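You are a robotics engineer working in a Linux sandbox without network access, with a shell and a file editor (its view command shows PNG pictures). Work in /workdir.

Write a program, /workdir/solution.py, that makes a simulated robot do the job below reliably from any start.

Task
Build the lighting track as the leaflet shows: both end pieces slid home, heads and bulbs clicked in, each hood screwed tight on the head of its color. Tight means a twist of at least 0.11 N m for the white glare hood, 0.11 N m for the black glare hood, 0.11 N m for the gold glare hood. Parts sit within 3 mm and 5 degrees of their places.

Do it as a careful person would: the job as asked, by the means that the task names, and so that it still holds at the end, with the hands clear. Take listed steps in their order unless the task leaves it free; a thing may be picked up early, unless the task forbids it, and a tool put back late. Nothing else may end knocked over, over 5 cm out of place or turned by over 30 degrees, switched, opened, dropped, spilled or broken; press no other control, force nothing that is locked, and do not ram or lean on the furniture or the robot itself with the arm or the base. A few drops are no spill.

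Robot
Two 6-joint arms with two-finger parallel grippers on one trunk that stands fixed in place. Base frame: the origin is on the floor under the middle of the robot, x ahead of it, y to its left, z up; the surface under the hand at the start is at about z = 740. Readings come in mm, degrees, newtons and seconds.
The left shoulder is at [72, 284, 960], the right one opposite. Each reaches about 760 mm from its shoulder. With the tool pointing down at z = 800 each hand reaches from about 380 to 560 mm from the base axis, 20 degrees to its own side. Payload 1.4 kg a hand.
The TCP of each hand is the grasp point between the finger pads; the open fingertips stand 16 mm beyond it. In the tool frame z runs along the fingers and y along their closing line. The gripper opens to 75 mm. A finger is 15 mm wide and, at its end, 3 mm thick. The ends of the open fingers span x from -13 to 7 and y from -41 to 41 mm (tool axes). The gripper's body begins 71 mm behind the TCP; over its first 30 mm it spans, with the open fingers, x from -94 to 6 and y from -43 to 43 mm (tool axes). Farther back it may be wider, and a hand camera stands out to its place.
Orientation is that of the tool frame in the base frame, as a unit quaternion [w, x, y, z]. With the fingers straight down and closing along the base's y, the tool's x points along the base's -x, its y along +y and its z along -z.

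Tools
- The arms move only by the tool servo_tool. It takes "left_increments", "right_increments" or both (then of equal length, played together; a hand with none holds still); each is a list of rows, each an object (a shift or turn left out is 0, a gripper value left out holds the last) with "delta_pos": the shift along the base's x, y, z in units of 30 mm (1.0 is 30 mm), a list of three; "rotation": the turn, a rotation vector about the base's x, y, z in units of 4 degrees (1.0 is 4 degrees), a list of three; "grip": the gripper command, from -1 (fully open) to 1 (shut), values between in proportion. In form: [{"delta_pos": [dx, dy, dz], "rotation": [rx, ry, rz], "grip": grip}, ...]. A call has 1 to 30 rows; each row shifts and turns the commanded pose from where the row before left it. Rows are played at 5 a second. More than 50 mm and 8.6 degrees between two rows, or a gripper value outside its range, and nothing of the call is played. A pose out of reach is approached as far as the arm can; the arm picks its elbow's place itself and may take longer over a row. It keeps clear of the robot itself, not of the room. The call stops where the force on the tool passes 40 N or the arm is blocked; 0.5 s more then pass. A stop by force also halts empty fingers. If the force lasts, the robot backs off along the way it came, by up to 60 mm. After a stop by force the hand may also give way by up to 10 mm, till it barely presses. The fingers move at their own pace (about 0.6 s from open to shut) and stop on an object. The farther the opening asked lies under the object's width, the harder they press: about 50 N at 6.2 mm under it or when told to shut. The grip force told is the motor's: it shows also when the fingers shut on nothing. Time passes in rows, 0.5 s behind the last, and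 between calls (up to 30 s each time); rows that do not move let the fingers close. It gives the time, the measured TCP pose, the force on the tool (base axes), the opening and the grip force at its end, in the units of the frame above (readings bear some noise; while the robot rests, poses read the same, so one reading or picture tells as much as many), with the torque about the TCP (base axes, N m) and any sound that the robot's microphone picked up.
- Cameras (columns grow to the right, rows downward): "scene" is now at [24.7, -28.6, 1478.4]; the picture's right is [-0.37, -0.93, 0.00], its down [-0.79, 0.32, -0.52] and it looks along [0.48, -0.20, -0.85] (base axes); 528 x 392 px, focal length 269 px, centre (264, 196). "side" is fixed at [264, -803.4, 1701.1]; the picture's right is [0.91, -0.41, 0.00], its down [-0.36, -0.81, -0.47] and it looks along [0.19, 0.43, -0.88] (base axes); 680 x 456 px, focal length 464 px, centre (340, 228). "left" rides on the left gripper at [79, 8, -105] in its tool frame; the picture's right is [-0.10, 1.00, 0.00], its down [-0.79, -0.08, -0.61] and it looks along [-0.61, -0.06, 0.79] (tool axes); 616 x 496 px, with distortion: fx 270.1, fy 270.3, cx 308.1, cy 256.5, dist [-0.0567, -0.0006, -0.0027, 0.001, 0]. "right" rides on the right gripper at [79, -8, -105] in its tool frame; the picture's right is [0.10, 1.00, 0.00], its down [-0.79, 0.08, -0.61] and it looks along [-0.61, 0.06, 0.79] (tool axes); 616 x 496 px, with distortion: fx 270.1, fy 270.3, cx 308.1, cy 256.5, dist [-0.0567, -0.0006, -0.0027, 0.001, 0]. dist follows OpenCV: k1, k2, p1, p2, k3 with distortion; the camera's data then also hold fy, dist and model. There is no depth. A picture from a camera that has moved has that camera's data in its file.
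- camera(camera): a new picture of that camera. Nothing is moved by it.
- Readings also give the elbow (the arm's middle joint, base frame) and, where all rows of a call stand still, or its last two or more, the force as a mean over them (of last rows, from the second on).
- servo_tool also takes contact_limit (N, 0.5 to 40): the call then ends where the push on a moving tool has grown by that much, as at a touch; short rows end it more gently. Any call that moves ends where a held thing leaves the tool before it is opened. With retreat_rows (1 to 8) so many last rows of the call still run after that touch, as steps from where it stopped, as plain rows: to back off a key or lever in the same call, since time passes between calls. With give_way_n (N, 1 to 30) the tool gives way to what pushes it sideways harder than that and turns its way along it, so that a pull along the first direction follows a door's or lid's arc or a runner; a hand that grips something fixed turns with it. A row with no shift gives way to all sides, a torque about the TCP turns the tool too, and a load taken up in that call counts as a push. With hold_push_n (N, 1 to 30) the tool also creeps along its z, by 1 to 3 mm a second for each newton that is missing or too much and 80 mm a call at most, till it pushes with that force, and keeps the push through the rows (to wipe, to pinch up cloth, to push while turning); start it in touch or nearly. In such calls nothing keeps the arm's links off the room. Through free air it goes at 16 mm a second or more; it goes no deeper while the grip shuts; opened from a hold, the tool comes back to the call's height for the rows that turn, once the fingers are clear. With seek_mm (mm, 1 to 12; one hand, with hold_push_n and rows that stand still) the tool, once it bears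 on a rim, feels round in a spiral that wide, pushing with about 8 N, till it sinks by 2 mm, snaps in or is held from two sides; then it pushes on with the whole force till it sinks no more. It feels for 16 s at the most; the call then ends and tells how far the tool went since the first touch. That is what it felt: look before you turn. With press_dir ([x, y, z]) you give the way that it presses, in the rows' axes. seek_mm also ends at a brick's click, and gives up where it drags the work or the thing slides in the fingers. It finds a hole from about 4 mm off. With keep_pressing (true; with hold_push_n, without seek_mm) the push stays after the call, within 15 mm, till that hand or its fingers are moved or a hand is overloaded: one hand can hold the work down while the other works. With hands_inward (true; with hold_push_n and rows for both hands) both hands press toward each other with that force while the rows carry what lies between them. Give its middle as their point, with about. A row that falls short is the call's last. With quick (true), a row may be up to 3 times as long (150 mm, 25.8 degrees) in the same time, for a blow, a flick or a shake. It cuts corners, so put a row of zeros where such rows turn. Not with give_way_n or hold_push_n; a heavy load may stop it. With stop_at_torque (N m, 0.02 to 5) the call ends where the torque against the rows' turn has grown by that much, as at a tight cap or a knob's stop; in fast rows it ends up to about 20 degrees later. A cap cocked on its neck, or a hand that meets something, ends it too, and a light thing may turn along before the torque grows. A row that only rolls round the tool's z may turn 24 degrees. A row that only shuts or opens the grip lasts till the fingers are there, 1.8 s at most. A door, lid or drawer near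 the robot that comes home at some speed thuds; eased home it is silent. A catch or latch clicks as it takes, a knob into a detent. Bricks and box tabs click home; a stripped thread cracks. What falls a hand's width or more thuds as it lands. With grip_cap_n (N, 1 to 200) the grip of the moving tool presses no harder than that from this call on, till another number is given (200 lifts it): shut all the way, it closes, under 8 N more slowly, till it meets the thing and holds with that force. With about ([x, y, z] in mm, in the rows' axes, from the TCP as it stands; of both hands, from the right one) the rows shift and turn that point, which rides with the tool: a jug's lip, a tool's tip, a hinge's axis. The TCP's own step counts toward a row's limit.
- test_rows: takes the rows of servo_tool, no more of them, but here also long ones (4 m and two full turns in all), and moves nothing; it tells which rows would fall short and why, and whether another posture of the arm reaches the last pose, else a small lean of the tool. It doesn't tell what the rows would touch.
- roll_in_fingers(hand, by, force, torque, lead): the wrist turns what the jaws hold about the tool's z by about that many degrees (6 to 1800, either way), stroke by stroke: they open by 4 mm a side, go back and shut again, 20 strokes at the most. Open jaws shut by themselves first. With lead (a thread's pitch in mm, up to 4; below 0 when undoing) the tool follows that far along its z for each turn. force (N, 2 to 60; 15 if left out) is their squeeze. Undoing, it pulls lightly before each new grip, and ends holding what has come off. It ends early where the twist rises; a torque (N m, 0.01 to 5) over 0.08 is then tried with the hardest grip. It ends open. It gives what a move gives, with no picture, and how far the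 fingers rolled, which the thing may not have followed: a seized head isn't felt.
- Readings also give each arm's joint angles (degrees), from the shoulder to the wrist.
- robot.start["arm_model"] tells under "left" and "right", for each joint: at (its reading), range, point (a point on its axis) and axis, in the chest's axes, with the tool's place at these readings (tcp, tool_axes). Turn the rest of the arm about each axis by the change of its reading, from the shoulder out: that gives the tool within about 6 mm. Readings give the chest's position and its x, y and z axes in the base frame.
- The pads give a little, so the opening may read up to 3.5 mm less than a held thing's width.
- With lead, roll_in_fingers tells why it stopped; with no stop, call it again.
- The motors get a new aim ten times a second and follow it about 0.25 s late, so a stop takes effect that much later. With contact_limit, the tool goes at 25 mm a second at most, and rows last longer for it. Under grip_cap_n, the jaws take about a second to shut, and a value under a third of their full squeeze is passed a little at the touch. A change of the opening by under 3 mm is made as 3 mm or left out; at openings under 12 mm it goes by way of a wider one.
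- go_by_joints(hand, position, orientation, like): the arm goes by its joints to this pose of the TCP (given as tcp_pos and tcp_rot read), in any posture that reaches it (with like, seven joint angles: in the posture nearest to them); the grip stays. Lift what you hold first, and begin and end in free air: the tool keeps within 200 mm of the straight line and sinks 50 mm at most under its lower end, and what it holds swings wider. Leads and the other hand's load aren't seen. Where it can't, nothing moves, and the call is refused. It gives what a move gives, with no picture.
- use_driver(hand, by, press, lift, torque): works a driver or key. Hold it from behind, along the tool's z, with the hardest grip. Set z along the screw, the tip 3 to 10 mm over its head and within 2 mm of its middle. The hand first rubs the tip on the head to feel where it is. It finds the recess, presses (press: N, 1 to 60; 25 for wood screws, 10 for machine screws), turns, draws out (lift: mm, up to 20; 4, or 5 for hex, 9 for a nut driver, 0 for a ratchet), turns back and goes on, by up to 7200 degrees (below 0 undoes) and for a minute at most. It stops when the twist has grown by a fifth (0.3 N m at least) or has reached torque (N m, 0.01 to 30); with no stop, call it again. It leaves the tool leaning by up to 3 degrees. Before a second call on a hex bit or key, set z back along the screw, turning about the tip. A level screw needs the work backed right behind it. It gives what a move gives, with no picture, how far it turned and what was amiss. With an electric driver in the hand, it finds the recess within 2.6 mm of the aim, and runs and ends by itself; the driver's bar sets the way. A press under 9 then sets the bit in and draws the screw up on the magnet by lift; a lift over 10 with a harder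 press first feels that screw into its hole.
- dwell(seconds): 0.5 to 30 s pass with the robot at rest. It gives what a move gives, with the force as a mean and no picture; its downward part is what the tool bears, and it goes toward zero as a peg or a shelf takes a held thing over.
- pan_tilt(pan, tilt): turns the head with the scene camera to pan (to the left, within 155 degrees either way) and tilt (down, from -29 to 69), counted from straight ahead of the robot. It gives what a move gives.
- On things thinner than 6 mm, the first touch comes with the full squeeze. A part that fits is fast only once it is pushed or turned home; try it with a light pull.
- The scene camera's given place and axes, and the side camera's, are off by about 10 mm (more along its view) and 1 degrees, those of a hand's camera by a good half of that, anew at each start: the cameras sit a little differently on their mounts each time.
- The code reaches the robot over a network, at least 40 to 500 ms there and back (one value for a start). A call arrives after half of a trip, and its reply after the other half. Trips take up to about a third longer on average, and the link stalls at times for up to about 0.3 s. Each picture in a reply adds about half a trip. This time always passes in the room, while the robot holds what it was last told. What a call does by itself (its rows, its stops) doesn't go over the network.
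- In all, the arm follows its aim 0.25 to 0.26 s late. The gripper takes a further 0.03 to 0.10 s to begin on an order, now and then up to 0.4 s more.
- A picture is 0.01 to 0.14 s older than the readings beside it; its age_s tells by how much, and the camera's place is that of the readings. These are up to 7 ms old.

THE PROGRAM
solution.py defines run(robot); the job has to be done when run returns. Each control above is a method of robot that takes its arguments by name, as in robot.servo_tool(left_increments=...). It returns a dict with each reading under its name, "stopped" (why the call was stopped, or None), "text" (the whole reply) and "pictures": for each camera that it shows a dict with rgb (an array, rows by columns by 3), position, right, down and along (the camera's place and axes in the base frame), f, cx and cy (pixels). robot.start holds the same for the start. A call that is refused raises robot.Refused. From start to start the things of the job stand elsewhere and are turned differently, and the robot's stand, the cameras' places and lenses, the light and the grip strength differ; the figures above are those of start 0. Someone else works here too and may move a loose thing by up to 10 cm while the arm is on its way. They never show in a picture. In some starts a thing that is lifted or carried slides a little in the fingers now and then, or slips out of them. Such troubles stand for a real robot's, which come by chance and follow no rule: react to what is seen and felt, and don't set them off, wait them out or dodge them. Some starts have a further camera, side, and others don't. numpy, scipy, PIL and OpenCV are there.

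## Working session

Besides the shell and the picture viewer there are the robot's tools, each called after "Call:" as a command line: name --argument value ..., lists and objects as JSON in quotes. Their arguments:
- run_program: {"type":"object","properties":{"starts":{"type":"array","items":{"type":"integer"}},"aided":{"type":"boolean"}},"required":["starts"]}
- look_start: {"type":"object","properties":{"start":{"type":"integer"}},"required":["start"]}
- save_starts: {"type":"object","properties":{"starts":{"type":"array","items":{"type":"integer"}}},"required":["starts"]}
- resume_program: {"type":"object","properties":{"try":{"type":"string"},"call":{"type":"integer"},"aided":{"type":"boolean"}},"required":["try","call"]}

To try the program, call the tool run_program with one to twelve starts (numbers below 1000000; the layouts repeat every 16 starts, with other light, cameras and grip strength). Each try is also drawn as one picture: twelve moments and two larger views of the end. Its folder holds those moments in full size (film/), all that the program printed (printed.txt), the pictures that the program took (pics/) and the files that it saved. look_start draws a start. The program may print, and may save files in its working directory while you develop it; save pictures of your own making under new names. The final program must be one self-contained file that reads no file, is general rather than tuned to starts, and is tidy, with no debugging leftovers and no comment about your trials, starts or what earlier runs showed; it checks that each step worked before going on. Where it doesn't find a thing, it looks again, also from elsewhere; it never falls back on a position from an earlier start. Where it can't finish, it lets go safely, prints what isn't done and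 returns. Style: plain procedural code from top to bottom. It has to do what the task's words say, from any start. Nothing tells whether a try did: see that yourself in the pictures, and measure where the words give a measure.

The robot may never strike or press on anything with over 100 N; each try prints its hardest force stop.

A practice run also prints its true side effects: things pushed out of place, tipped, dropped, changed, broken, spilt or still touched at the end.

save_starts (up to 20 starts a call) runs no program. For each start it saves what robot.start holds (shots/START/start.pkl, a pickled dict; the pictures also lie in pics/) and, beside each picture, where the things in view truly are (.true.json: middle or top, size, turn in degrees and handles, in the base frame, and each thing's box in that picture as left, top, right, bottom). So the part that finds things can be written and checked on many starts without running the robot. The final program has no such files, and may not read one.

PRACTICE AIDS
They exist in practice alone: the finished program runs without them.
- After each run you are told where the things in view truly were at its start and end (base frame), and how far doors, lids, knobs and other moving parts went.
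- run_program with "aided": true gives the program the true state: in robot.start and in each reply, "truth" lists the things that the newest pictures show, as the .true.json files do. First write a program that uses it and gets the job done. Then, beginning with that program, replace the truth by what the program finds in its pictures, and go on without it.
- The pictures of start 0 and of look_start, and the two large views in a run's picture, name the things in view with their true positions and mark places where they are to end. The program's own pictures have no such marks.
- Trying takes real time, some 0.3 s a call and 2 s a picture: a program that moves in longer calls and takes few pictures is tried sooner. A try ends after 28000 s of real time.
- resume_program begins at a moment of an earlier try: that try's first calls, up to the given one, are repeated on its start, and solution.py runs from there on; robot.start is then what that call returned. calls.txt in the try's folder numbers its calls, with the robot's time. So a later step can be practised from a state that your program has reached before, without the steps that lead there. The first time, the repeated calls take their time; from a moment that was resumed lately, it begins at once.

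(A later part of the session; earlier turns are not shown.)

View /workdir/pics/a.png

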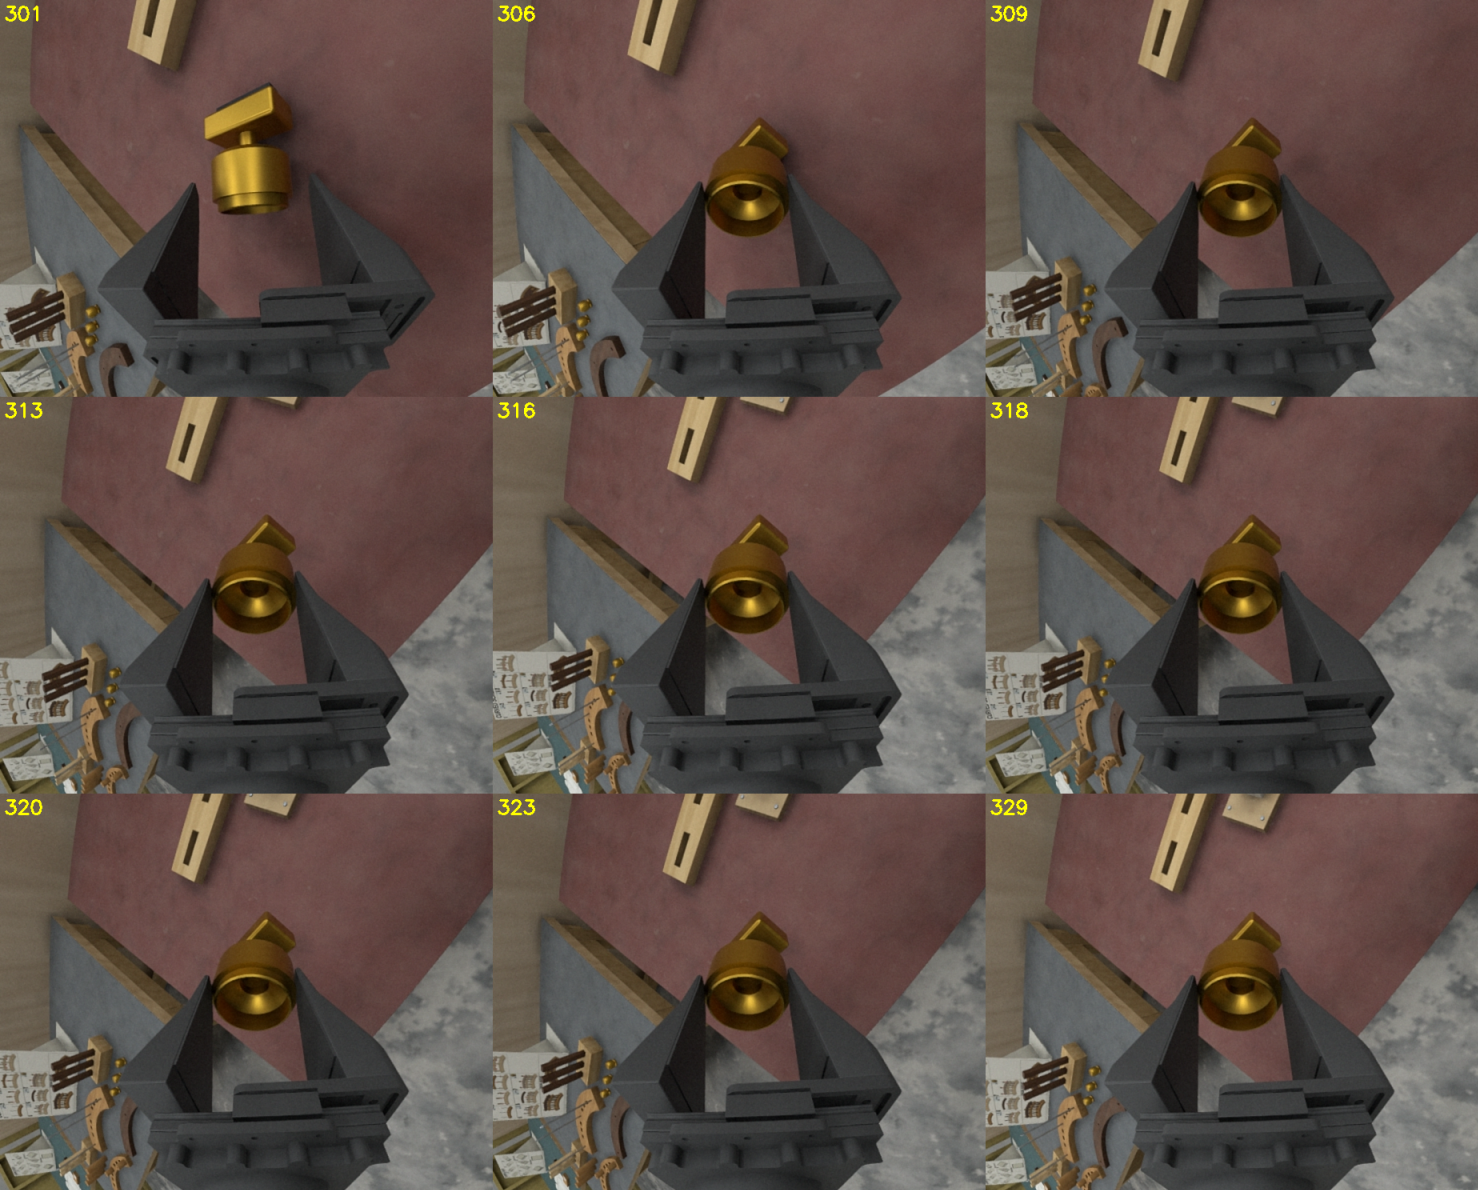

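```bash
cd /workdir && cat src/s05_motion.py
```

```text
# ---------------------------------------------------------------- clearance

OPEN = 75.0
FAR = 40.0   # clearances are not told apart beyond this
CHEST = model([box(-250, 160, -430, 430, 792, 863, 'black', step=200)])
FOREARM_BALLS = np.array([[x, 0, 60, 40.0] for x in (125, 165, 205)])
WRIST_BALLS = np.array([[0, 0, 0, 45.0], [0, 0, -60, 40], [48, 0, -35, 38], [48, 0, -74, 40], [70, 0, -74, 44]])
HAND_POINTS = {}


def hand_points(hand, width):
    """Points on the fingers and balls round the rest of the hand: rows of x, y, z, radius in the tool frame."""
    key = (hand, round(width))
    if key not in HAND_POINTS:
        rows = []
        for z in (16, 8, 0, -10, -20, -32, -45, -58):
            back = np.interp(z, (-58, 13, 16), (-72, -6.5, -5))
            thick = np.interp(z, (-58, -13, 16), (27, 7.7, 2.6))
            for x in np.linspace(back, 6.6, int((6.6 - back) / 11) + 2):
                rows += [(x, s * (width / 2 + y), z, 0) for s in (1, -1) for y in (0, thick)]
        rows += [(x, s * (width / 2 + y), -58, 3) for x in (-81, -70) for s in (1, -1) for y in (3, 26)]
        rows += [(-97, s * (width / 2 + y), -55, 3) for s in (1, -1) for y in (14, 27)]
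        half = max(36, width / 2 + 18)
        rows += [(x, y, -76, 11) for x in np.linspace(-85, -2, 6) for y in np.linspace(-half, half, 7)]
        rows += [(-44, 0, z, 34) for z in (-105, -135, -165, -195)]
        rows += [(x, 4 * SIDE[hand], -114, 10) for x in (0, 15, 30, 45, 60)]
        HAND_POINTS[key] = np.array(rows)
    camera = apply(camera_mount(hand, ARM[hand]['errors']), np.stack(grid((-15, 0, 15), (-9, 0, 9), (-3, -19)), -1))
    return np.vstack([HAND_POINTS[key], np.pad(camera, ((0, 0), (0, 1)), constant_values=5)]).astype(np.float32)


def skin(shape):
    """Points all over a model, as rows of x, y, z, 0."""
    if 'skin' not in shape:
        rows = [shape['edges'][::3, :3]]
        a = np.arange(16) * np.pi / 8
        for r0, z0, r1, z1, _, _ in shape['cones']:
            rows += [np.c_[r * np.cos(a), r * np.sin(a), z + 0 * a] for r, z in np.linspace((r0, z0), (r1, z1), 4)[1:-1]]
        shape['skin'] = np.pad(np.vstack(rows), ((0, 0), (0, 1))).astype(np.float32)
    return shape['skin']


def room(poses, balls, obstacles, floor=TABLE):
    """For each pose, the least clearance of the balls that ride on it from the floor and from the obstacles."""
    if len(poses) > 2000:
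        return np.concatenate([room(some, balls, obstacles, floor) for some in np.array_split(poses, len(poses) // 2000 + 1)])
    points, radii = balls[:, :3], balls[:, 3]
    least = np.minimum((poses[:, 2, :3] @ points.T - radii).min(1) + poses[:, 2, 3] - floor, FAR)
    extent = (length(points) + radii).max()
    for obstacle in obstacles:
        hull, local = obstacle['model']['hull'], inverse(obstacle['T']) @ poses
        middle, half = (hull.max(0) + hull.min(0)) / 2, (hull.max(0) - hull.min(0)) / 2
        near = np.nonzero((least > -15) & (length(np.maximum(abs(place(local) - middle) - half, 0)) < extent + FAR))[0]
        for first in range(0, len(near), 200):
            rows = near[first:first + 200]
            X = apply(local[rows], points)
            i, j = np.nonzero((abs(X - middle) - half).max(-1) - radii < least[rows, None])
            if len(i):
                np.minimum.at(least, rows[i], gap(obstacle['model'], X[i, j]) - radii[j])
    return least


def obstacles_but(*left_out):
    """The robot's chest and all known things but the given ones."""
    drift = np.mean([apply(arm_base(h, ARM[h]['errors']), shoulder(h)) - shoulder(h) for h in HANDS], 0)
    return known_things(*left_out) + [dict(model=CHEST, T=offset(drift * [1, 1, 0]))]


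def links_at(hand, q):
    """The forearm and the wrist at rows of joint angles: for each its poses and the balls that ride on it."""
    frames, base = arm_frames(hand, q), arm_base(hand, ARM[hand]['errors'])
    return [(base @ frames[2], FOREARM_BALLS), (base @ frames[3], WRIST_BALLS)]


def arm_room(hand, q):
    """For each row of joint angles, the clearance of the arm and its load: from things, and from the cruising level."""
    arm = ARM[hand]
    balls, load = hand_points(hand, width_of(hand)), arm['load']
    if load:
        carried = skin(load['model']).copy()
        carried[:, :3] = apply(arm['hold'], carried[:, :3])
        balls = np.vstack([balls, carried])
    bodies = [(true_tool(hand, q, arm['errors']), balls)] + links_at(hand, q)
    return np.min([[room(*body, obstacles_but(load)), room(*body, [], CRUISE)] for body in bodies], 0).T


# ---------------------------------------------------------------- moving

ROBOT = {}
FRICTION = np.array([0.08, 0.22, 0.12, 0.5, 0.55, 0.45])   # how far each joint trails its aim
STIFFNESS = np.array([5.3, 5.3, 5.2, 0.215, 0.195, 0.17])   # N m for each degree that it is held behind its aim
MOST_LAG = 19.5       # a joint that is held farther behind counts as blocked
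CRUISE = TABLE + 62   # journeys pass above every loose part
NO_FORCE = np.zeros(3)


class Setback(Exception):
    """A step did not work out and has to be planned anew."""


TROUBLES = (Setback, ValueError, IndexError, cv2.error)   # the last three come of a picture or a search that yields nothing


def command(name, **arguments):
    try:
        reply = getattr(ROBOT['robot'], name)(**arguments)
    except ROBOT['robot'].Refused as refusal:
        raise Setback(f'{name} was refused: {refusal}') from None
    if 'left_tcp_pos' in reply:
        ROBOT['reading'] = reply
    return reply


def joints_of(hand):
    """The joint angles, worked out from the tool's reading, which is the finer one."""
    reading = ROBOT['reading']
    w, x, y, z = reading[hand + '_tcp_rot']
    told = np.delete(np.array(reading[hand + '_joint angles'], float), 2)
    q = nominal_joints(hand, pose(Rotation.from_quat([x, y, z, w]).as_matrix(), reading[hand + '_tcp_pos']))
    return q if abs(q - told).max() < 0.5 else told


def width_of(hand):
    return float(ROBOT['reading'][hand + '_width'])


def tool_of(hand):
    return true_tool(hand, joints_of(hand), ARM[hand]['errors'])


def joints_for(hand, T):
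    return true_joints(hand, T, ARM[hand]['errors'])


def reachable(hand, T):
    """Joint angles within their limits that give the pose, or all but give it."""
    q = within_limits(joints_for(hand, T))
    if length(place(true_tool(hand, q, ARM[hand]['errors'])) - place(T)).max() > 8:
        raise Setback('a pose is out of reach')
    return q


def rows_for(poses):
    steps = between(poses[:-1], poses[1:])
    return [{'delta_pos': (s[:3] / 30).tolist(), 'rotation': (s[3:] / 4).tolist()} for s in steps]


def send(hand, aims, force, rest=1):
    """Takes the joints' aims through the given rows, which are meant to bring about the force. Gives the last reply."""
    arm = ARM[hand]
    arm['force'] = force
    aims = np.vstack([joints_of(hand) + arm['lag'], within_limits(np.vstack([aims] + [aims[-1]] * rest))])
    rows = rows_for(nominal_tool(hand, aims))
    for first in range(0, len(rows), 30):
        reply = command('servo_tool', **{hand + '_increments': rows[first:first + 30]})
        arm['heard'] += str(reply.get('heard') or '')
        if reply['stopped']:
            break
    arm['lag'] = np.zeros(6) if reply['stopped'] else aims[-1] - joints_of(hand)
    check_load(hand)
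    return reply


def check_load(hand):
    """Makes sure that the fingers still stand apart by what they took."""
    arm = ARM[hand]
    thing = arm['load']
    if thing and width_of(hand) < 0.6 * arm['span']:
        thing['T'] = tool_of(hand) @ arm['hold']
        arm.update(load=None, hold=None)
        lose(thing)
        raise Setback(f'the {thing["name"]} slipped out of the fingers')


def play(hand, path, rest=1):
    """Follows rows of joint angles through free air, aiming ahead by the joints' friction."""
    lag, aims = ARM[hand]['lag'], []
    for step, target in zip(np.diff(np.vstack([joints_of(hand), path]), axis=0), path):
        change = np.where(abs(step) > 0.004, np.sign(step) * FRICTION, np.clip(lag, -FRICTION, FRICTION)) - lag
        lag = lag + np.sign(change) * np.minimum(abs(change), np.maximum(0.55 * FRICTION, 0.3 * abs(change)))
        aims.append(target + lag)
    reply = send(hand, aims, NO_FORCE, rest)
    ARM[hand]['lag'] = np.clip(ARM[hand]['lag'], -FRICTION, FRICTION)
    return reply


def paced(hand, waypoints, pace):
    """Rows along a line through joint waypoints, eased in and out, at up to pace mm a row."""
    dense = np.vstack([waypoints[:1]] + [np.linspace(a, b, 13)[1:] for a, b in zip(waypoints, waypoints[1:])])
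    poses = nominal_tool(hand, dense)
    steps = between(poses[:-1], poses[1:])
    effort = np.r_[0, np.cumsum(np.maximum(length(steps[:, :3]), 5.6 * length(steps[:, 3:])) + 1e-9)]
    count = int(np.ceil(effort[-1] / pace)) + 3
    speeds = np.minimum(np.minimum(np.arange(count) + 1, np.arange(count, 0, -1) * 0.6), 2)
    speeds = speeds if speeds.max() / speeds.sum() * effort[-1] <= pace * 1.1 else np.ones(count)
    marks = np.cumsum(speeds) / speeds.sum() * effort[-1]
    return np.stack([np.interp(marks, effort, column) for column in dense.T], -1)


def line_to(hand, T):
    """Joint waypoints of the straight way from where the tool is to T."""
    start = tool_of(hand)
    step = between(start, T)
    count = int(max(length(step[:3]) / 15, length(step[3:]) / 4)) + 2
    return np.vstack([joints_of(hand), reachable(hand, nudged(start, np.linspace(0, 1, count)[1:, None] * step))])


def move_straight(hand, T, pace):
    if play(hand, paced(hand, line_to(hand, T), pace))['stopped']:
        raise Setback('the hand has met something')


def settle(hand, T, tolerance=1.0):
    """Trims the tool onto T."""
    for _ in range(4):
        miss = between(tool_of(hand), T)
        if length(miss[:3]) < tolerance and length(miss[3:]) < 0.6 * tolerance:
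            return
        force = ROBOT['reading'][hand + '_contact_force']
        if force[2] > 15 or length(force) > 24:
            raise Setback('the hand has met something')
        move_straight(hand, T, 5)


def pressing_aim(hand, T, force):
    """Joint aims beyond the pose T, at which the tool stands at T if it meets this force."""
    q = reachable(hand, T)
    torques = joint_torques(hand, q, force)
    torques /= max(abs(torques / STIFFNESS).max() / MOST_LAG, 1)
    return q + torques * (1 / STIFFNESS + SAG + ARM[hand]['errors'][12:18])


def bear(hand, T, force, rows=4):
    """Lets the tool bear on the work at T with this force (N), without its soft wrist turning aside."""
    start, aim = joints_of(hand) + ARM[hand]['lag'], pressing_aim(hand, T, force)
    step = between(nominal_tool(hand, start), nominal_tool(hand, aim))
    rows = max(rows, int(length(step[:3]) / 20) + 1, int(length(step[3:]) / 4) + 1)
    return send(hand, np.linspace(start, aim, rows + 1)[1:], force)


def bear_along(hand, poses, force):
    """Like bear for a row of poses from the present one on, aiming ahead by the joints' friction."""
    aims = np.array([pressing_aim(hand, T, force) for T in poses])
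    return send(hand, aims[1:] + FRICTION * np.clip(np.diff(aims, axis=0) / 0.3, -1, 1), force)


def hang_at(hand, T, slack=1):
    """Lowers the tool to T from just above, over and over, until it comes out right. Gives the pose then aimed at."""
    aimed = shift(0, 0, -1.5) @ T
    for attempt in range(6):
        bear(hand, shift(0, 0, 7) @ aimed, NO_FORCE)
        bear(hand, aimed, NO_FORCE)
        miss = between(T, tool_of(hand))
        note('hang', miss)
        if attempt == 5 or (np.array([length(miss[:2]), abs(miss[2]), length(miss[3:])]) / slack < [0.5 + 0.1 * attempt, 1.2, 1]).all():
            return aimed
        aimed = nudged(aimed, -0.65 * np.clip(miss, -2.5, 2.5))


def loaded_tool(hand):
    """The tool's pose, allowing for how the joints give under what it bears on."""
    arm, q = ARM[hand], joints_of(hand)
    most = 1.5 * abs(joint_torques(hand, q, arm['force'])) + 2
    torques = np.clip(STIFFNESS * (arm['lag'] - np.clip(arm['lag'], -FRICTION, FRICTION)), -most, most)
    return true_tool(hand, q - (SAG + arm['errors'][12:18]) * torques, arm['errors'])


def route(hand, goal):
    """Joint waypoints to the goal that keep the hand and its load clear, or None."""
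    start = joints_of(hand)
    ends = arm_room(hand, np.array([start, goal])) - [2, 5]

    def spare(waypoints, slope, enough):
        dense = np.vstack([np.linspace(a, b, int(abs(b - a).max() / 2.5) + 2) for a, b in zip(waypoints, waypoints[1:])])
        tips = place(nominal_tool(hand, dense))
        wanted = np.minimum(ends[0] + slope * length(tips - tips[0])[:, None], ends[1] + slope * length(tips - tips[-1])[:, None])
        return (arm_room(hand, dense) - np.minimum(wanted, enough)).min()

    def raised(q, height):
        T = true_tool(hand, q, ARM[hand]['errors'])
        inward = unit((shoulder(hand) - place(T)) * [1, 1, 0])
        options = joints_for(hand, offset(np.array([0, 0, height]) + np.arange(0, 1.6, 0.3)[:, None] * height * inward) @ T)
        return within_limits(options[np.argmax(np.minimum(joint_margin(options), 3))], 3)

    tries = [[start, goal]]
    for height in (30, 60, 100, 150):
        first, middle, last = (raised(q, height) for q in (start, (start + goal) / 2, goal))
        tries += [[start, *vias, goal] for vias in ([middle], [first], [last], [first, last], [first, middle, last])]
    for height in (40, 90) * 20:
        via = raised(within_limits((start + goal) / 2 + RANDOM.normal(0, 18, 6), 8), 100)
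        tries.append([start, raised(start, height), via, raised(goal, height), goal])
    for slope, enough in ((0.15, 22), (0.03, 22), (0, 22), (0, (8, -25))):
        for waypoints in map(np.array, tries):
            if spare(waypoints, slope, enough) >= 0:
                return waypoints
    return None


def travel(hand, goal):
    """Takes the hand to the joint angles by a clear way, with the other hand parked."""
    other = HANDS[hand == 'left']
    if not ARM[other]['parked'] and not ARM[hand].get('parking'):
        park(other)
    ARM[hand]['parked'] = False
    for _ in range(3):
        waypoints = route(hand, goal)
        if waypoints is None:
            raise Setback('no clear way')
        reply = play(hand, paced(hand, waypoints, 30 if ARM[hand]['load'] else 40), rest=2)
        if ARM[hand]['load'] and reply['stopped']:
            raise Setback(f'stopped on the way: {reply["stopped"]}')
        if abs(joints_of(hand) - goal).max() < 2.5:
            return
    raise Setback('the arm does not get there')


def park(hand):
    """Swings the arm out to its own side, clear of the other arm and of the head camera's sight."""
    ARM[hand]['parking'] = True
    try:
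        travel(hand, nominal_joints(hand, shift(150, 580 * SIDE[hand], 1010) @ rz(72 * SIDE[hand]) @ DOWN))
    finally:
        ARM[hand]['parking'] = False
    ARM[hand]['parked'] = True


def set_grip(hand, width):
    grip = float(np.clip(1 - 2 * width / OPEN, -1, 1))
    command('servo_tool', **{hand + '_increments': [{'grip': grip}]})


def look(hand):
    view = make_view(command('camera', camera=hand)['pictures'][hand], hand)
    view.update(q=joints_of(hand), width=width_of(hand))
    pose_view(view)
    sort_tones(view)
    return view


def look_from_head(pan=0):
    command('pan_tilt', pan=pan, tilt=55)
    view = make_view(command('camera', camera='scene')['pictures']['scene'], 'scene')
    covered = np.zeros(view['inside'].shape, np.uint8)
    paint(covered, view, CHEST, shift(15, 0, 5), {'black': 1})
    view['clear'] = view['inside'] & (covered == 0)
    sort_tones(view)
    return view
```

```bash
cd /workdir && cat src/s08_planning.py; sed -n '/^def resting/,/^def /p;/^def levelled/,/^def /p' src/s07_finding.py
```

```text
# ---------------------------------------------------------------- planning
# A grasp is a tool pose in a thing's frame. A stance is a tool pose in the work frame.

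PAD = 9.5        # the middle of the fingers' contact lies this far beyond the TCP
HOVER = 55.0     # the tool comes in from this far off
TOUCH = 5.0      # and from this high onto a part that it is to drag
EASY_REACH = 430.0   # so far from its shoulder an arm takes a part best
REGRASP = 5.0    # the cost of setting a part down on its way
ASKEW = 7.0      # the cost of a grasp that serves only to fetch a part from an awkward place
ENTRY = {'feed': 22.0, 'cap': 22.0, 'head': 20.0, 'bulb': 42.0, 'hood': 35.0}   # so far from home a part is lined up
RIM = {'feed': 14.0, 'cap': 14.0, 'head': 10.5, 'bulb': 15.0, 'hood': 26.7}     # so far from home it begins to enter
PUSH = {'feed': 16.0, 'cap': 16.0, 'head': 22.0, 'bulb': 16.0, 'hood': 6.0}     # the force that takes it home


def opening_for(width):
    return min(OPEN, width + 17)


def grasp_sites(kind):
    """Where a part can be pinched: a frame that closes along its y, the width, a cost, and whether it can be fitted so."""
    if kind == 'head':
        return ([(shift(0, 0, 20) @ rz(a), 58, 0, True) for a in range(0, 180, 30)]
                + [(shift(0, 0, z) @ rz(a), 58, 1, False) for a in range(15, 180, 15) for z in (13, 30)]
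                + [(shift(0, y, -24) @ rz(90), 62, 1.5, False) for y in (-8, 0, 8)]
                + [(shift(x, 0, -24), 32, 2, False) for x in (-15, 0, 15)]
                + [(shift(x, y, -29) @ rx(a), 31, ASKEW - 1, False) for x, y, a in zip(*grid((-22, -16, 16, 22), (-5, 0, 5), (-90, 90)))]
                + [(shift(0, 0, 22) @ rz(a) @ rx(slant), 58, ASKEW + abs(slant) / 9, False) for a in range(0, 180, 15) for slant in (-18, -9, 9, 18)])
    if kind == 'bulb':
        return ([(shift(0, 0, 18.5), 50, 0, True), (shift(0, 0, 13.5), 50, ASKEW - 1, False), (shift(0, 0, -16), 20, ASKEW - 1, False)]
                + [(shift(0, 0, 19) @ rx(slant), 50, ASKEW, False) for slant in (-9, 9)])
    if kind == 'hood':
        return ([(shift(0, 0, 6), 58, 0, True), (shift(0, 0, 16), 58, 1, False)]
                + [(shift(0, 0, 17) @ rx(slant), 58, ASKEW, False) for slant in (-9, 9)])
    middle = -9 if kind == 'feed' else 9
    sites = [(shift(middle, 0, 0) @ rz(a), 36, 0, True) for a in (0, 180)]
    sites += [(shift(middle, 0, z) @ rz(a + skew), 36, 2 + abs(skew) / 6, False) for a in (0, 180) for z in (0, 6) for skew in (-24, -12, 0, 12, 24)]
    sites += [(shift(middle + x, 0, 9 - abs(slant) / 3) @ rz(a + skew) @ rx(slant), 36, ASKEW + abs(skew) / 6, False)
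              for x, a, skew, slant in zip(*grid((-4, 3), (0, 180), (-24, -12, 0, 12, 24), (-12, -6, 0, 6, 12))) if abs(skew * slant) < 150]
    if kind == 'feed':
        return sites + [(shift(-8, 0, 9) @ rz(a + skew), 56, ASKEW + abs(skew) / 4, False) for a in (90, 270) for skew in (-24, -12, 0, 12, 24)]
    return sites + [(rz(a + skew), 38, 2 + abs(skew) / 6, False) for a in (90, 270) for skew in (-12, 0, 12)]


def grasps(thing):
    """The ways to hold a part, and the turns that leave the part alike."""
    shape, kind = thing['model'], thing['kind']
    if 'grasps' not in shape:
        rows, itself = [], [dict(model=shape, T=np.eye(4))]
        for site, width, cost, final in grasp_sites(kind):
            tools = site @ ry(np.arange(-175, 181, 10 if kind == 'head' else 5)) @ DOWN @ shift(0, 0, -PAD)
            snug = kind == 'head' and cost < ASKEW
            for opening, spare in ((width + 1, 0), (opening_for(width), 2)) if snug else ((width + 14, 0),):
                tools = tools[room(tools, hand_points('left', opening), itself, -1e3) > spare]
            rows += [(T, width, cost, final) for T in tools]
        shape['grasps'] = dict(zip(('poses', 'widths', 'costs', 'final'), map(np.array, zip(*rows))))
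        shape['grasps']['alike'] = alike_turns(kind)
    return shape['grasps']


def hover(tools):
    """The poses from which the tool comes in: up and back, in the plane between the fingers."""
    way, across = UP - tools[..., :3, 2], tools[..., :3, 1]
    return offset(HOVER * unit(way - across[..., 2:] * across)) @ tools


def stance_costs(hand, tools, opening, obstacles, way=(), need=1.5):
    """How awkward each stance is, with the hover over it and the given shifts from it; inf where it can't be taken."""
    lean = angle_between(tools[:, :3, 2], np.negative(UP))
    costs = np.where(lean < 71 - 2 * need, (lean / 45) ** 2, np.inf)
    stages = [lambda T: T, hover] + [lambda T, step=step: offset(step) @ T for step in way]
    margin, spare, leeway = np.full(len(tools), 14.0), np.full(len(tools), 10.0), 2.4 + 0.4 * need
    for stage in stages:
        i = np.nonzero((margin > leeway) & (costs < np.inf))[0]
        margin[i] = np.minimum(margin[i], joint_margin(joints_for(hand, stage(tools[i]))))
    for stage in stages + [lambda T: (T + hover(T)) / 2]:
        i = np.nonzero((margin > leeway) & (spare > need) & (costs < np.inf))[0]
        spare[i] = np.minimum(spare[i], room(stage(tools[i]), hand_points(hand, opening), obstacles))
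    for stage in stages[:2]:
        i = np.nonzero((margin > leeway) & (spare > need) & (costs < np.inf))[0]
        for link in links_at(hand, joints_for(hand, stage(tools[i]))):
            spare[i] = np.minimum(spare[i], room(*link, obstacles) - 3)
    return np.where((margin > leeway) & (spare > need), costs + ((14 - margin) / 6) ** 2 + ((10 - spare) / 5) ** 2, np.inf)


def grasp_costs(hand, thing, poses, obstacles, among=True, way=(), need=1.5):
    """Stance costs for the part at each pose, by pose, turn that leaves it alike, and grasp."""
    if len(poses) > 24:
        return np.concatenate([grasp_costs(hand, thing, some, obstacles, among, way, need) for some in np.array_split(poses, 2)])
    table = grasps(thing)
    costs = np.full((len(poses), len(table['alike']), len(table['poses'])), np.inf)
    for width in set(table['widths']):
        some = (table['widths'] == width) & among
        tools = poses[:, None, None] @ table['alike'][:, None] @ table['poses'][some]
        costs[:, :, some] = stance_costs(hand, tools.reshape(-1, 4, 4), opening_for(width), obstacles, way, need).reshape(tools.shape[:3])
    return costs


def home_of(thing):
    """The pose in which the part belongs."""
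    return home_of(thing['base']) @ thing['seat'] if 'base' in thing else thing['T']


def forward(thing):
    """The direction in which a part goes home."""
    return home_of(thing)[:3, :3] @ {'feed': (1, 0, 0), 'cap': (-1, 0, 0)}.get(thing['kind'], (0, 0, -1))


def way_in(thing):
    """Shifts from the part's home: to where it is lined up, and to over that."""
    entry = -ENTRY[thing['kind']] * forward(thing)
    return [entry + [0, 0, z] for z in ((5, 40) if thing['kind'] in END_PIECES else (0, 18))]


def nearest_home(thing):
    """Of the poses in which the part belongs, the one that is turned most like the part."""
    homes = home_of(thing) @ alike_turns(thing['kind'], 1)
    return homes[length(between(homes, thing['T'])[:, 3:]).argmin()]


def short_of_home(thing):
    """How far the part has to go on the last, guided stretch of its way home; inf if it is not on that stretch."""
    miss, back = between(nearest_home(thing), thing['T']), -forward(thing)
    short, slack = miss[:3] @ back, 3 if thing['kind'] == 'hood' else 1
    in_line = length(miss[:3] - short * back) < 3.5 * slack and length(miss[3:]) < 7 * slack
    return short if in_line and -4 * slack < short < RIM[thing['kind']] - 2 else np.inf


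def entered(thing):
    return short_of_home(thing) < np.inf


def caught(thing):
    """Whether the part must not be lifted any more: an end piece in the track, or a hood on its thread."""
    return thing['kind'] in (*END_PIECES, 'hood') and short_of_home(thing) < 13


def fitting_costs(hand, thing, tools):
    """How ill each stance suits pushing the part home: the wrist may give way, or a head hide its own tongue from the camera."""
    q = joints_for(hand, tools)
    lag = joint_torques(hand, q, PUSH[thing['kind']] * forward(thing)) / STIFFNESS
    costs = (np.maximum(abs(lag).max(-1) - 13, 0) / 3.5) ** 2 + (np.maximum(-joint_margin(q + lag), 0) / 4) ** 2
    sight = place(home_of(thing)) - place(tools @ camera_mount(hand, ARM[hand]['errors']))
    return costs + (thing['kind'] == 'head') * np.clip((48 - angle_between(sight, forward(thing))) / 2, 0, 14)


def home_costs(hand, thing, obstacles):
    """The cost of fitting the part with each grasp, by turn that leaves it alike and grasp."""
    table, home = grasps(thing), home_of(thing)
    costs = grasp_costs(hand, thing, home[None], obstacles, table['final'], way_in(thing))[0]
    possible = costs < np.inf
    if possible.any():
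        costs[possible] += fitting_costs(hand, thing, (home @ table['alike'][:, None] @ table['poses'])[possible])
    if thing['kind'] in END_PIECES:   # the fingers must not come up against the track's end
        costs[:, room(home @ table['poses'], hand_points(hand, 31), [THINGS['track']]) < 2.6] = np.inf
    return with_strokes(costs) if thing['kind'] == 'hood' else costs


def with_strokes(costs):
    """The costs of stances round a hood, allowing for the room that the hand needs to turn it."""
    onward = np.array([np.roll(costs, k, 0) for k in range(9)])
    return onward[:4].max(0) + 0.4 * np.cumsum(onward == np.inf, 0).astype(bool).sum(0)


def free_places(thing, rests):
    """Poses on open stretches of the table in which the part could be set down."""
    cells = table_cells()
    cells = cells[(table_margin(cells) > 70) & (cells[:, 0] > 235)]
    spare = np.min([gap(t['model'], apply(inverse(t['T']), cells)) - 35 * (t['kind'] in ('track', 'leaflet'))
                    for t in known_things(thing)], 0)
    reach = np.sort([length((cells - shoulder(hand))[:, :2]) for hand in HANDS], 0)
    worth = np.minimum(spare, 110) - 0.3 * abs(reach[0] - 370) - 0.1 * np.minimum(reach[1], 600)
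    spots = []
    for i in np.argsort(-worth):
        if spare[i] > thing['model']['radius'] + 15 and reach[0, i] < 560 and all(length(cells[i] - s) > 85 for s in spots):
            spots.append(cells[i])
    turns = np.concatenate([rz(np.arange(0, 360, 360 if thing['kind'] in ROUND and abs(rest[2, 2]) > 0.99 else 30)) @ rest for rest in rests])
    return (offset(np.array(spots[:18]).reshape(-1, 3) * [1, 1, 0])[:, None] @ resting(thing, turns)).reshape(-1, 4, 4)


def plan(thing, ignored=(), aside=False, need=1.5):
    """The first leg of the part's way home, or with aside to any free place: hand, grasp, pose to set it down in.

    The last is None where the leg ends at the part's home. Gives None if there is no way.
    """
    table = grasps(thing)
    obstacles = obstacles_but(thing, *ignored)
    taking = np.array([grasp_costs(h, thing, thing['T'][None], obstacles, need=need)[0] for h in HANDS])
    taking = taking + table['costs'] + thing['shunned']
    fitting = np.array([home_costs(h, thing, obstacles).min(0) for h in HANDS]) + (np.inf if aside else 0)
    if taking.min() == np.inf or (fitting.min() == np.inf and not aside):
        return None
    to_go, setting = fitting, None
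    for rests, enough in ((1, REGRASP + 2), (STEADY_RESTS[thing['kind']], 1e3)):
        if (taking.min(1) + to_go).min() < enough or caught(thing):
            break
        places = free_places(thing, RESTS[thing['kind']][:rests])
        if not len(places):
            break
        first = np.minimum(taking.min(1), 1e6)
        among = (first <= np.sort(first.ravel())[:12].max()) & (first < 1e6) | (table['final'] | (rests > 1) & (table['costs'] < ASKEW)) & (not aside)
        there = np.array([grasp_costs(h, thing, places, obstacles, some).min(1) for h, some in zip(HANDS, among)]) + table['costs']
        stale = sum(8 * (length(between(T, places) / [30, 30, 30, 25, 25, 25]) < 1) for T in thing['lain']) + np.zeros(len(places))
        for _ in range(4):
            onward = np.zeros(len(places)) if aside else (there + to_go[:, None]).min((0, 2))
            setting = there + (onward + stale)[:, None] + REGRASP
            to_go = np.minimum(fitting, setting.min(1))
    total = taking + to_go[:, None]
    if total.min() == np.inf:
        return None
    h, k, g = np.unravel_index(total.argmin(), total.shape)
    rest = None if fitting[h, g] <= to_go[h, g] else places[setting[h, :, g].argmin()]
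    return dict(hand=HANDS[h], grasp=table['alike'][k] @ table['poses'][g], width=table['widths'][g],
                opening=opening_for(table['widths'][g]), rest=rest, cost=total.min())


def drag_steps(hand, thing, ignored):
    """Shifts along the table that are free for a part, those first that leave it easiest to take; with their costs."""
    bearing, far = grid(np.arange(0, 360, 15), (20, 35, 55, 80, 110))
    steps = apply(rz(bearing), [1, 0, 0]) * far[:, None]
    ways = offset(np.multiply.outer(np.linspace(0.2, 1, 8), steps)) @ thing['T']
    spare = room(ways.reshape(-1, 4, 4), skin(thing['model']), known_things(thing, *ignored), 0).reshape(8, -1).min(0)
    worse = abs(length(place(ways[-1]) - shoulder(hand)) - EASY_REACH) - abs(length(place(thing['T']) - shoulder(hand)) - EASY_REACH)
    free = np.nonzero((spare > 5) & (table_margin(place(ways[-1])) > 50) & (worse < 5))[0]
    if not len(free):
        return []
    ends = np.concatenate([nudged(ways[-1, free], [0, 0, 0, 0, 0, yaw]) for yaw in (-10, 0, 10)])
    table = grasps(thing)
    taking = grasp_costs(hand, thing, ends, obstacles_but(*loose_parts()), table['costs'] < ASKEW) + table['costs']
    costs = np.minimum(taking.min((1, 2)), 20).reshape(3, -1).mean(0) + worse[free] / 10 + far[free] / 25
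    return [(steps[free[i]], costs[i]) for i in np.argsort(costs)]


def drag_stances(hand, thing):
    """Many poses of the tool with its shut fingertips just over the flat top of an end piece, or of a lying head's adapter."""
    lean, swing, roll = RANDOM.uniform((-60, -35, -120), (68, 35, 120), (6000, 3)).T
    outward = place(thing['T']) - shoulder(hand)
    tools = rz(np.degrees(np.arctan2(outward[1], outward[0])) + swing) @ ry(-lean) @ rz(roll) @ DOWN
    tips = apply(tools, np.stack(grid((-5, 6.6), (-2.6, 2.6), 16), -1))
    corners = apply(thing['T'], thing['model']['solids'][thing['kind'] == 'head']['hull'])
    top = corners[np.argsort(corners[:, 2])[4:]].mean(0)
    tools = offset(top + [0, 0, TOUCH] - tips[np.arange(len(tips)), tips[..., 2].argmin(1)]) @ tools
    return tools[room(tools, hand_points(hand, 0), [thing]) > TOUCH - 2]


def plan_drag(thing, ignored=()):
    """A leg that draws a part over the table to where it is easier to take, or None."""
    hand = min(HANDS, key=lambda h: length(place(thing['T']) - shoulder(h)))
    tools, legs = drag_stances(hand, thing), []
    for step, cost in drag_steps(hand, thing, ignored)[:10] if len(tools) else []:
        way = [share * step - [0, 0, TOUCH] for share in (0, 0.5, 1)] + [step + [0, 0, 25]]
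        costs = stance_costs(hand, tools, 0, obstacles_but(thing, *ignored), way) + cost
        if costs.min() < np.inf:
            legs.append(dict(hand=hand, grasp=inverse(thing['T']) @ tools[costs.argmin()], opening=0, step=step, cost=costs.min()))
    return min(legs, key=cost_of, default=None)


def in_the_way(thing):
    """A loose part that lies where this one has to go in."""
    track = np.array([offset(step * f) @ home_of(thing) for step in way_in(thing) for f in (0, 0.5, 1)])
    return next((t for t in loose_parts(thing) if room(track, skin(thing['model']), [t], 0).min() < 5), None)


def loose_parts(*left_out):
    return [t for t in known_things(*left_out) if t['kind'] in ENTRY and not t['fitted']]


def neighbours(thing, *poses):
    """The loose parts that lie nearest to the given poses of a part."""
    return sorted(loose_parts(thing), key=lambda t: min(length(place(t['T']) - place(T)) for T in poses))[:4]


def hardship(part):
    """The cost of taking a loose part once the parts before it stand on the track."""
    earlier = [{**THINGS[name], 'T': home_of(THINGS[name])} for name in STEPS[:STEPS.index(part['name'])]]
    costs = [grasp_costs(hand, part, part['T'][None], obstacles_but(*loose_parts()) + earlier) for hand in HANDS]
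    return (np.array(costs) + grasps(part)['costs']).min()


def cost_of(leg):
    return leg['cost'] if leg else np.inf


def making_room(thing, suspects, need=1.5, bar=np.inf):
    """One of the suspects, or a part that shuts one in, with a leg that takes it aside for less than the bar; or None."""
    for suspect in sorted(suspects, key=lambda t: t['cleared']):
        for part in [suspect] + [t for t in neighbours(suspect, suspect['T'])[:2] if t is not thing]:
            leg = plan(part, aside=True, need=need)
            if cost_of(leg) < bar and (part is suspect or cost_of(plan(suspect, [part], aside=True, need=need)) < bar):
                part['cleared'] += 1
                return part, leg
    return None


def dragging(part):
    """The part with a leg that drags it, or a neighbour with a leg that makes room for that; or None."""
    if part['kind'] in ROUND:
        return None
    part['cleared'] += 1
    leg = plan_drag(part)
    return (part, leg) if leg else making_room(part, [t for t in neighbours(part, part['T']) if plan_drag(part, [t])], bar=3 * ASKEW)


def fetching(thing):
    """A part with a leg that gets it out of an awkward place in good time, before heads stand in the way; or None."""
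    for part in loose_parts(thing) if thing['kind'] == 'head' else []:
        if part['cleared'] < 4 and hardship(part) > ASKEW + 3:
            choice = making_room(thing, [part]) or dragging(part) or making_room(thing, [part], need=-1.5)
            if choice:
                return choice
    if thing['cleared'] < 4 and not entered(thing) and hardship(thing) > (ASKEW + 3 if thing['kind'] in END_PIECES else 3 * ASKEW):
        return dragging(thing)
    return None


def carrying(thing, need):
    """The part with the first leg of its way home, or a neighbour with a leg that makes room for that; or None."""
    blocker = in_the_way(thing)
    if blocker:
        return making_room(thing, [blocker], need)
    leg = plan(thing, need=need)
    if cost_of(leg) < 2 * ASKEW:
        return thing, leg
    near, bar = neighbours(thing, thing['T'], home_of(thing)), cost_of(leg) - 4
    suspects = [t for t in near if (t['cleared'] < 2 or not leg) and cost_of(plan(thing, [t], need=need)) < bar]
    if not suspects and not leg and plan(thing, near, need=need):
        suspects = near
    return making_room(thing, suspects, need, bar) or leg and (thing, leg)


def next_leg(thing):
    """The part to move next, so that this one gets home, and its leg."""
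    choice = fetching(thing) or carrying(thing, 1.5) or carrying(thing, -1.5)
    if not choice:
        raise Setback(f'no way to take the {thing["name"]} to its place')
    return choice
def resting(thing, turns):
    """The turned poses, set down on the table at the origin."""
    return shift(0, 0, TABLE - apply(turns, thing['model']['hull'])[..., 2].min(-1)) @ turns


def levelled(thing, T):
def levelled(thing, T):
    """The pose set exactly on the table, if it is all but one of the thing's firm rests."""
    for rest in RESTS[thing['kind']][:2 if thing['kind'] == 'head' else None]:
        ups = rest[2, :3] @ alike_turns(thing['kind'], 1)[:, :3, :3]
        up = T[:3, :3] @ ups[angle_between(ups, T[2, :3]).argmin()]
        flat = nudged(T, np.r_[0, 0, 0, np.degrees(np.cross(up, UP))])
        drop = apply(flat, thing['model']['hull'])[:, 2].min() - TABLE
        if angle_between(up, UP) < 4 and abs(drop) < 4:
            return shift(0, 0, -drop) @ flat
    return T


def loose_evidence(view, others):
```

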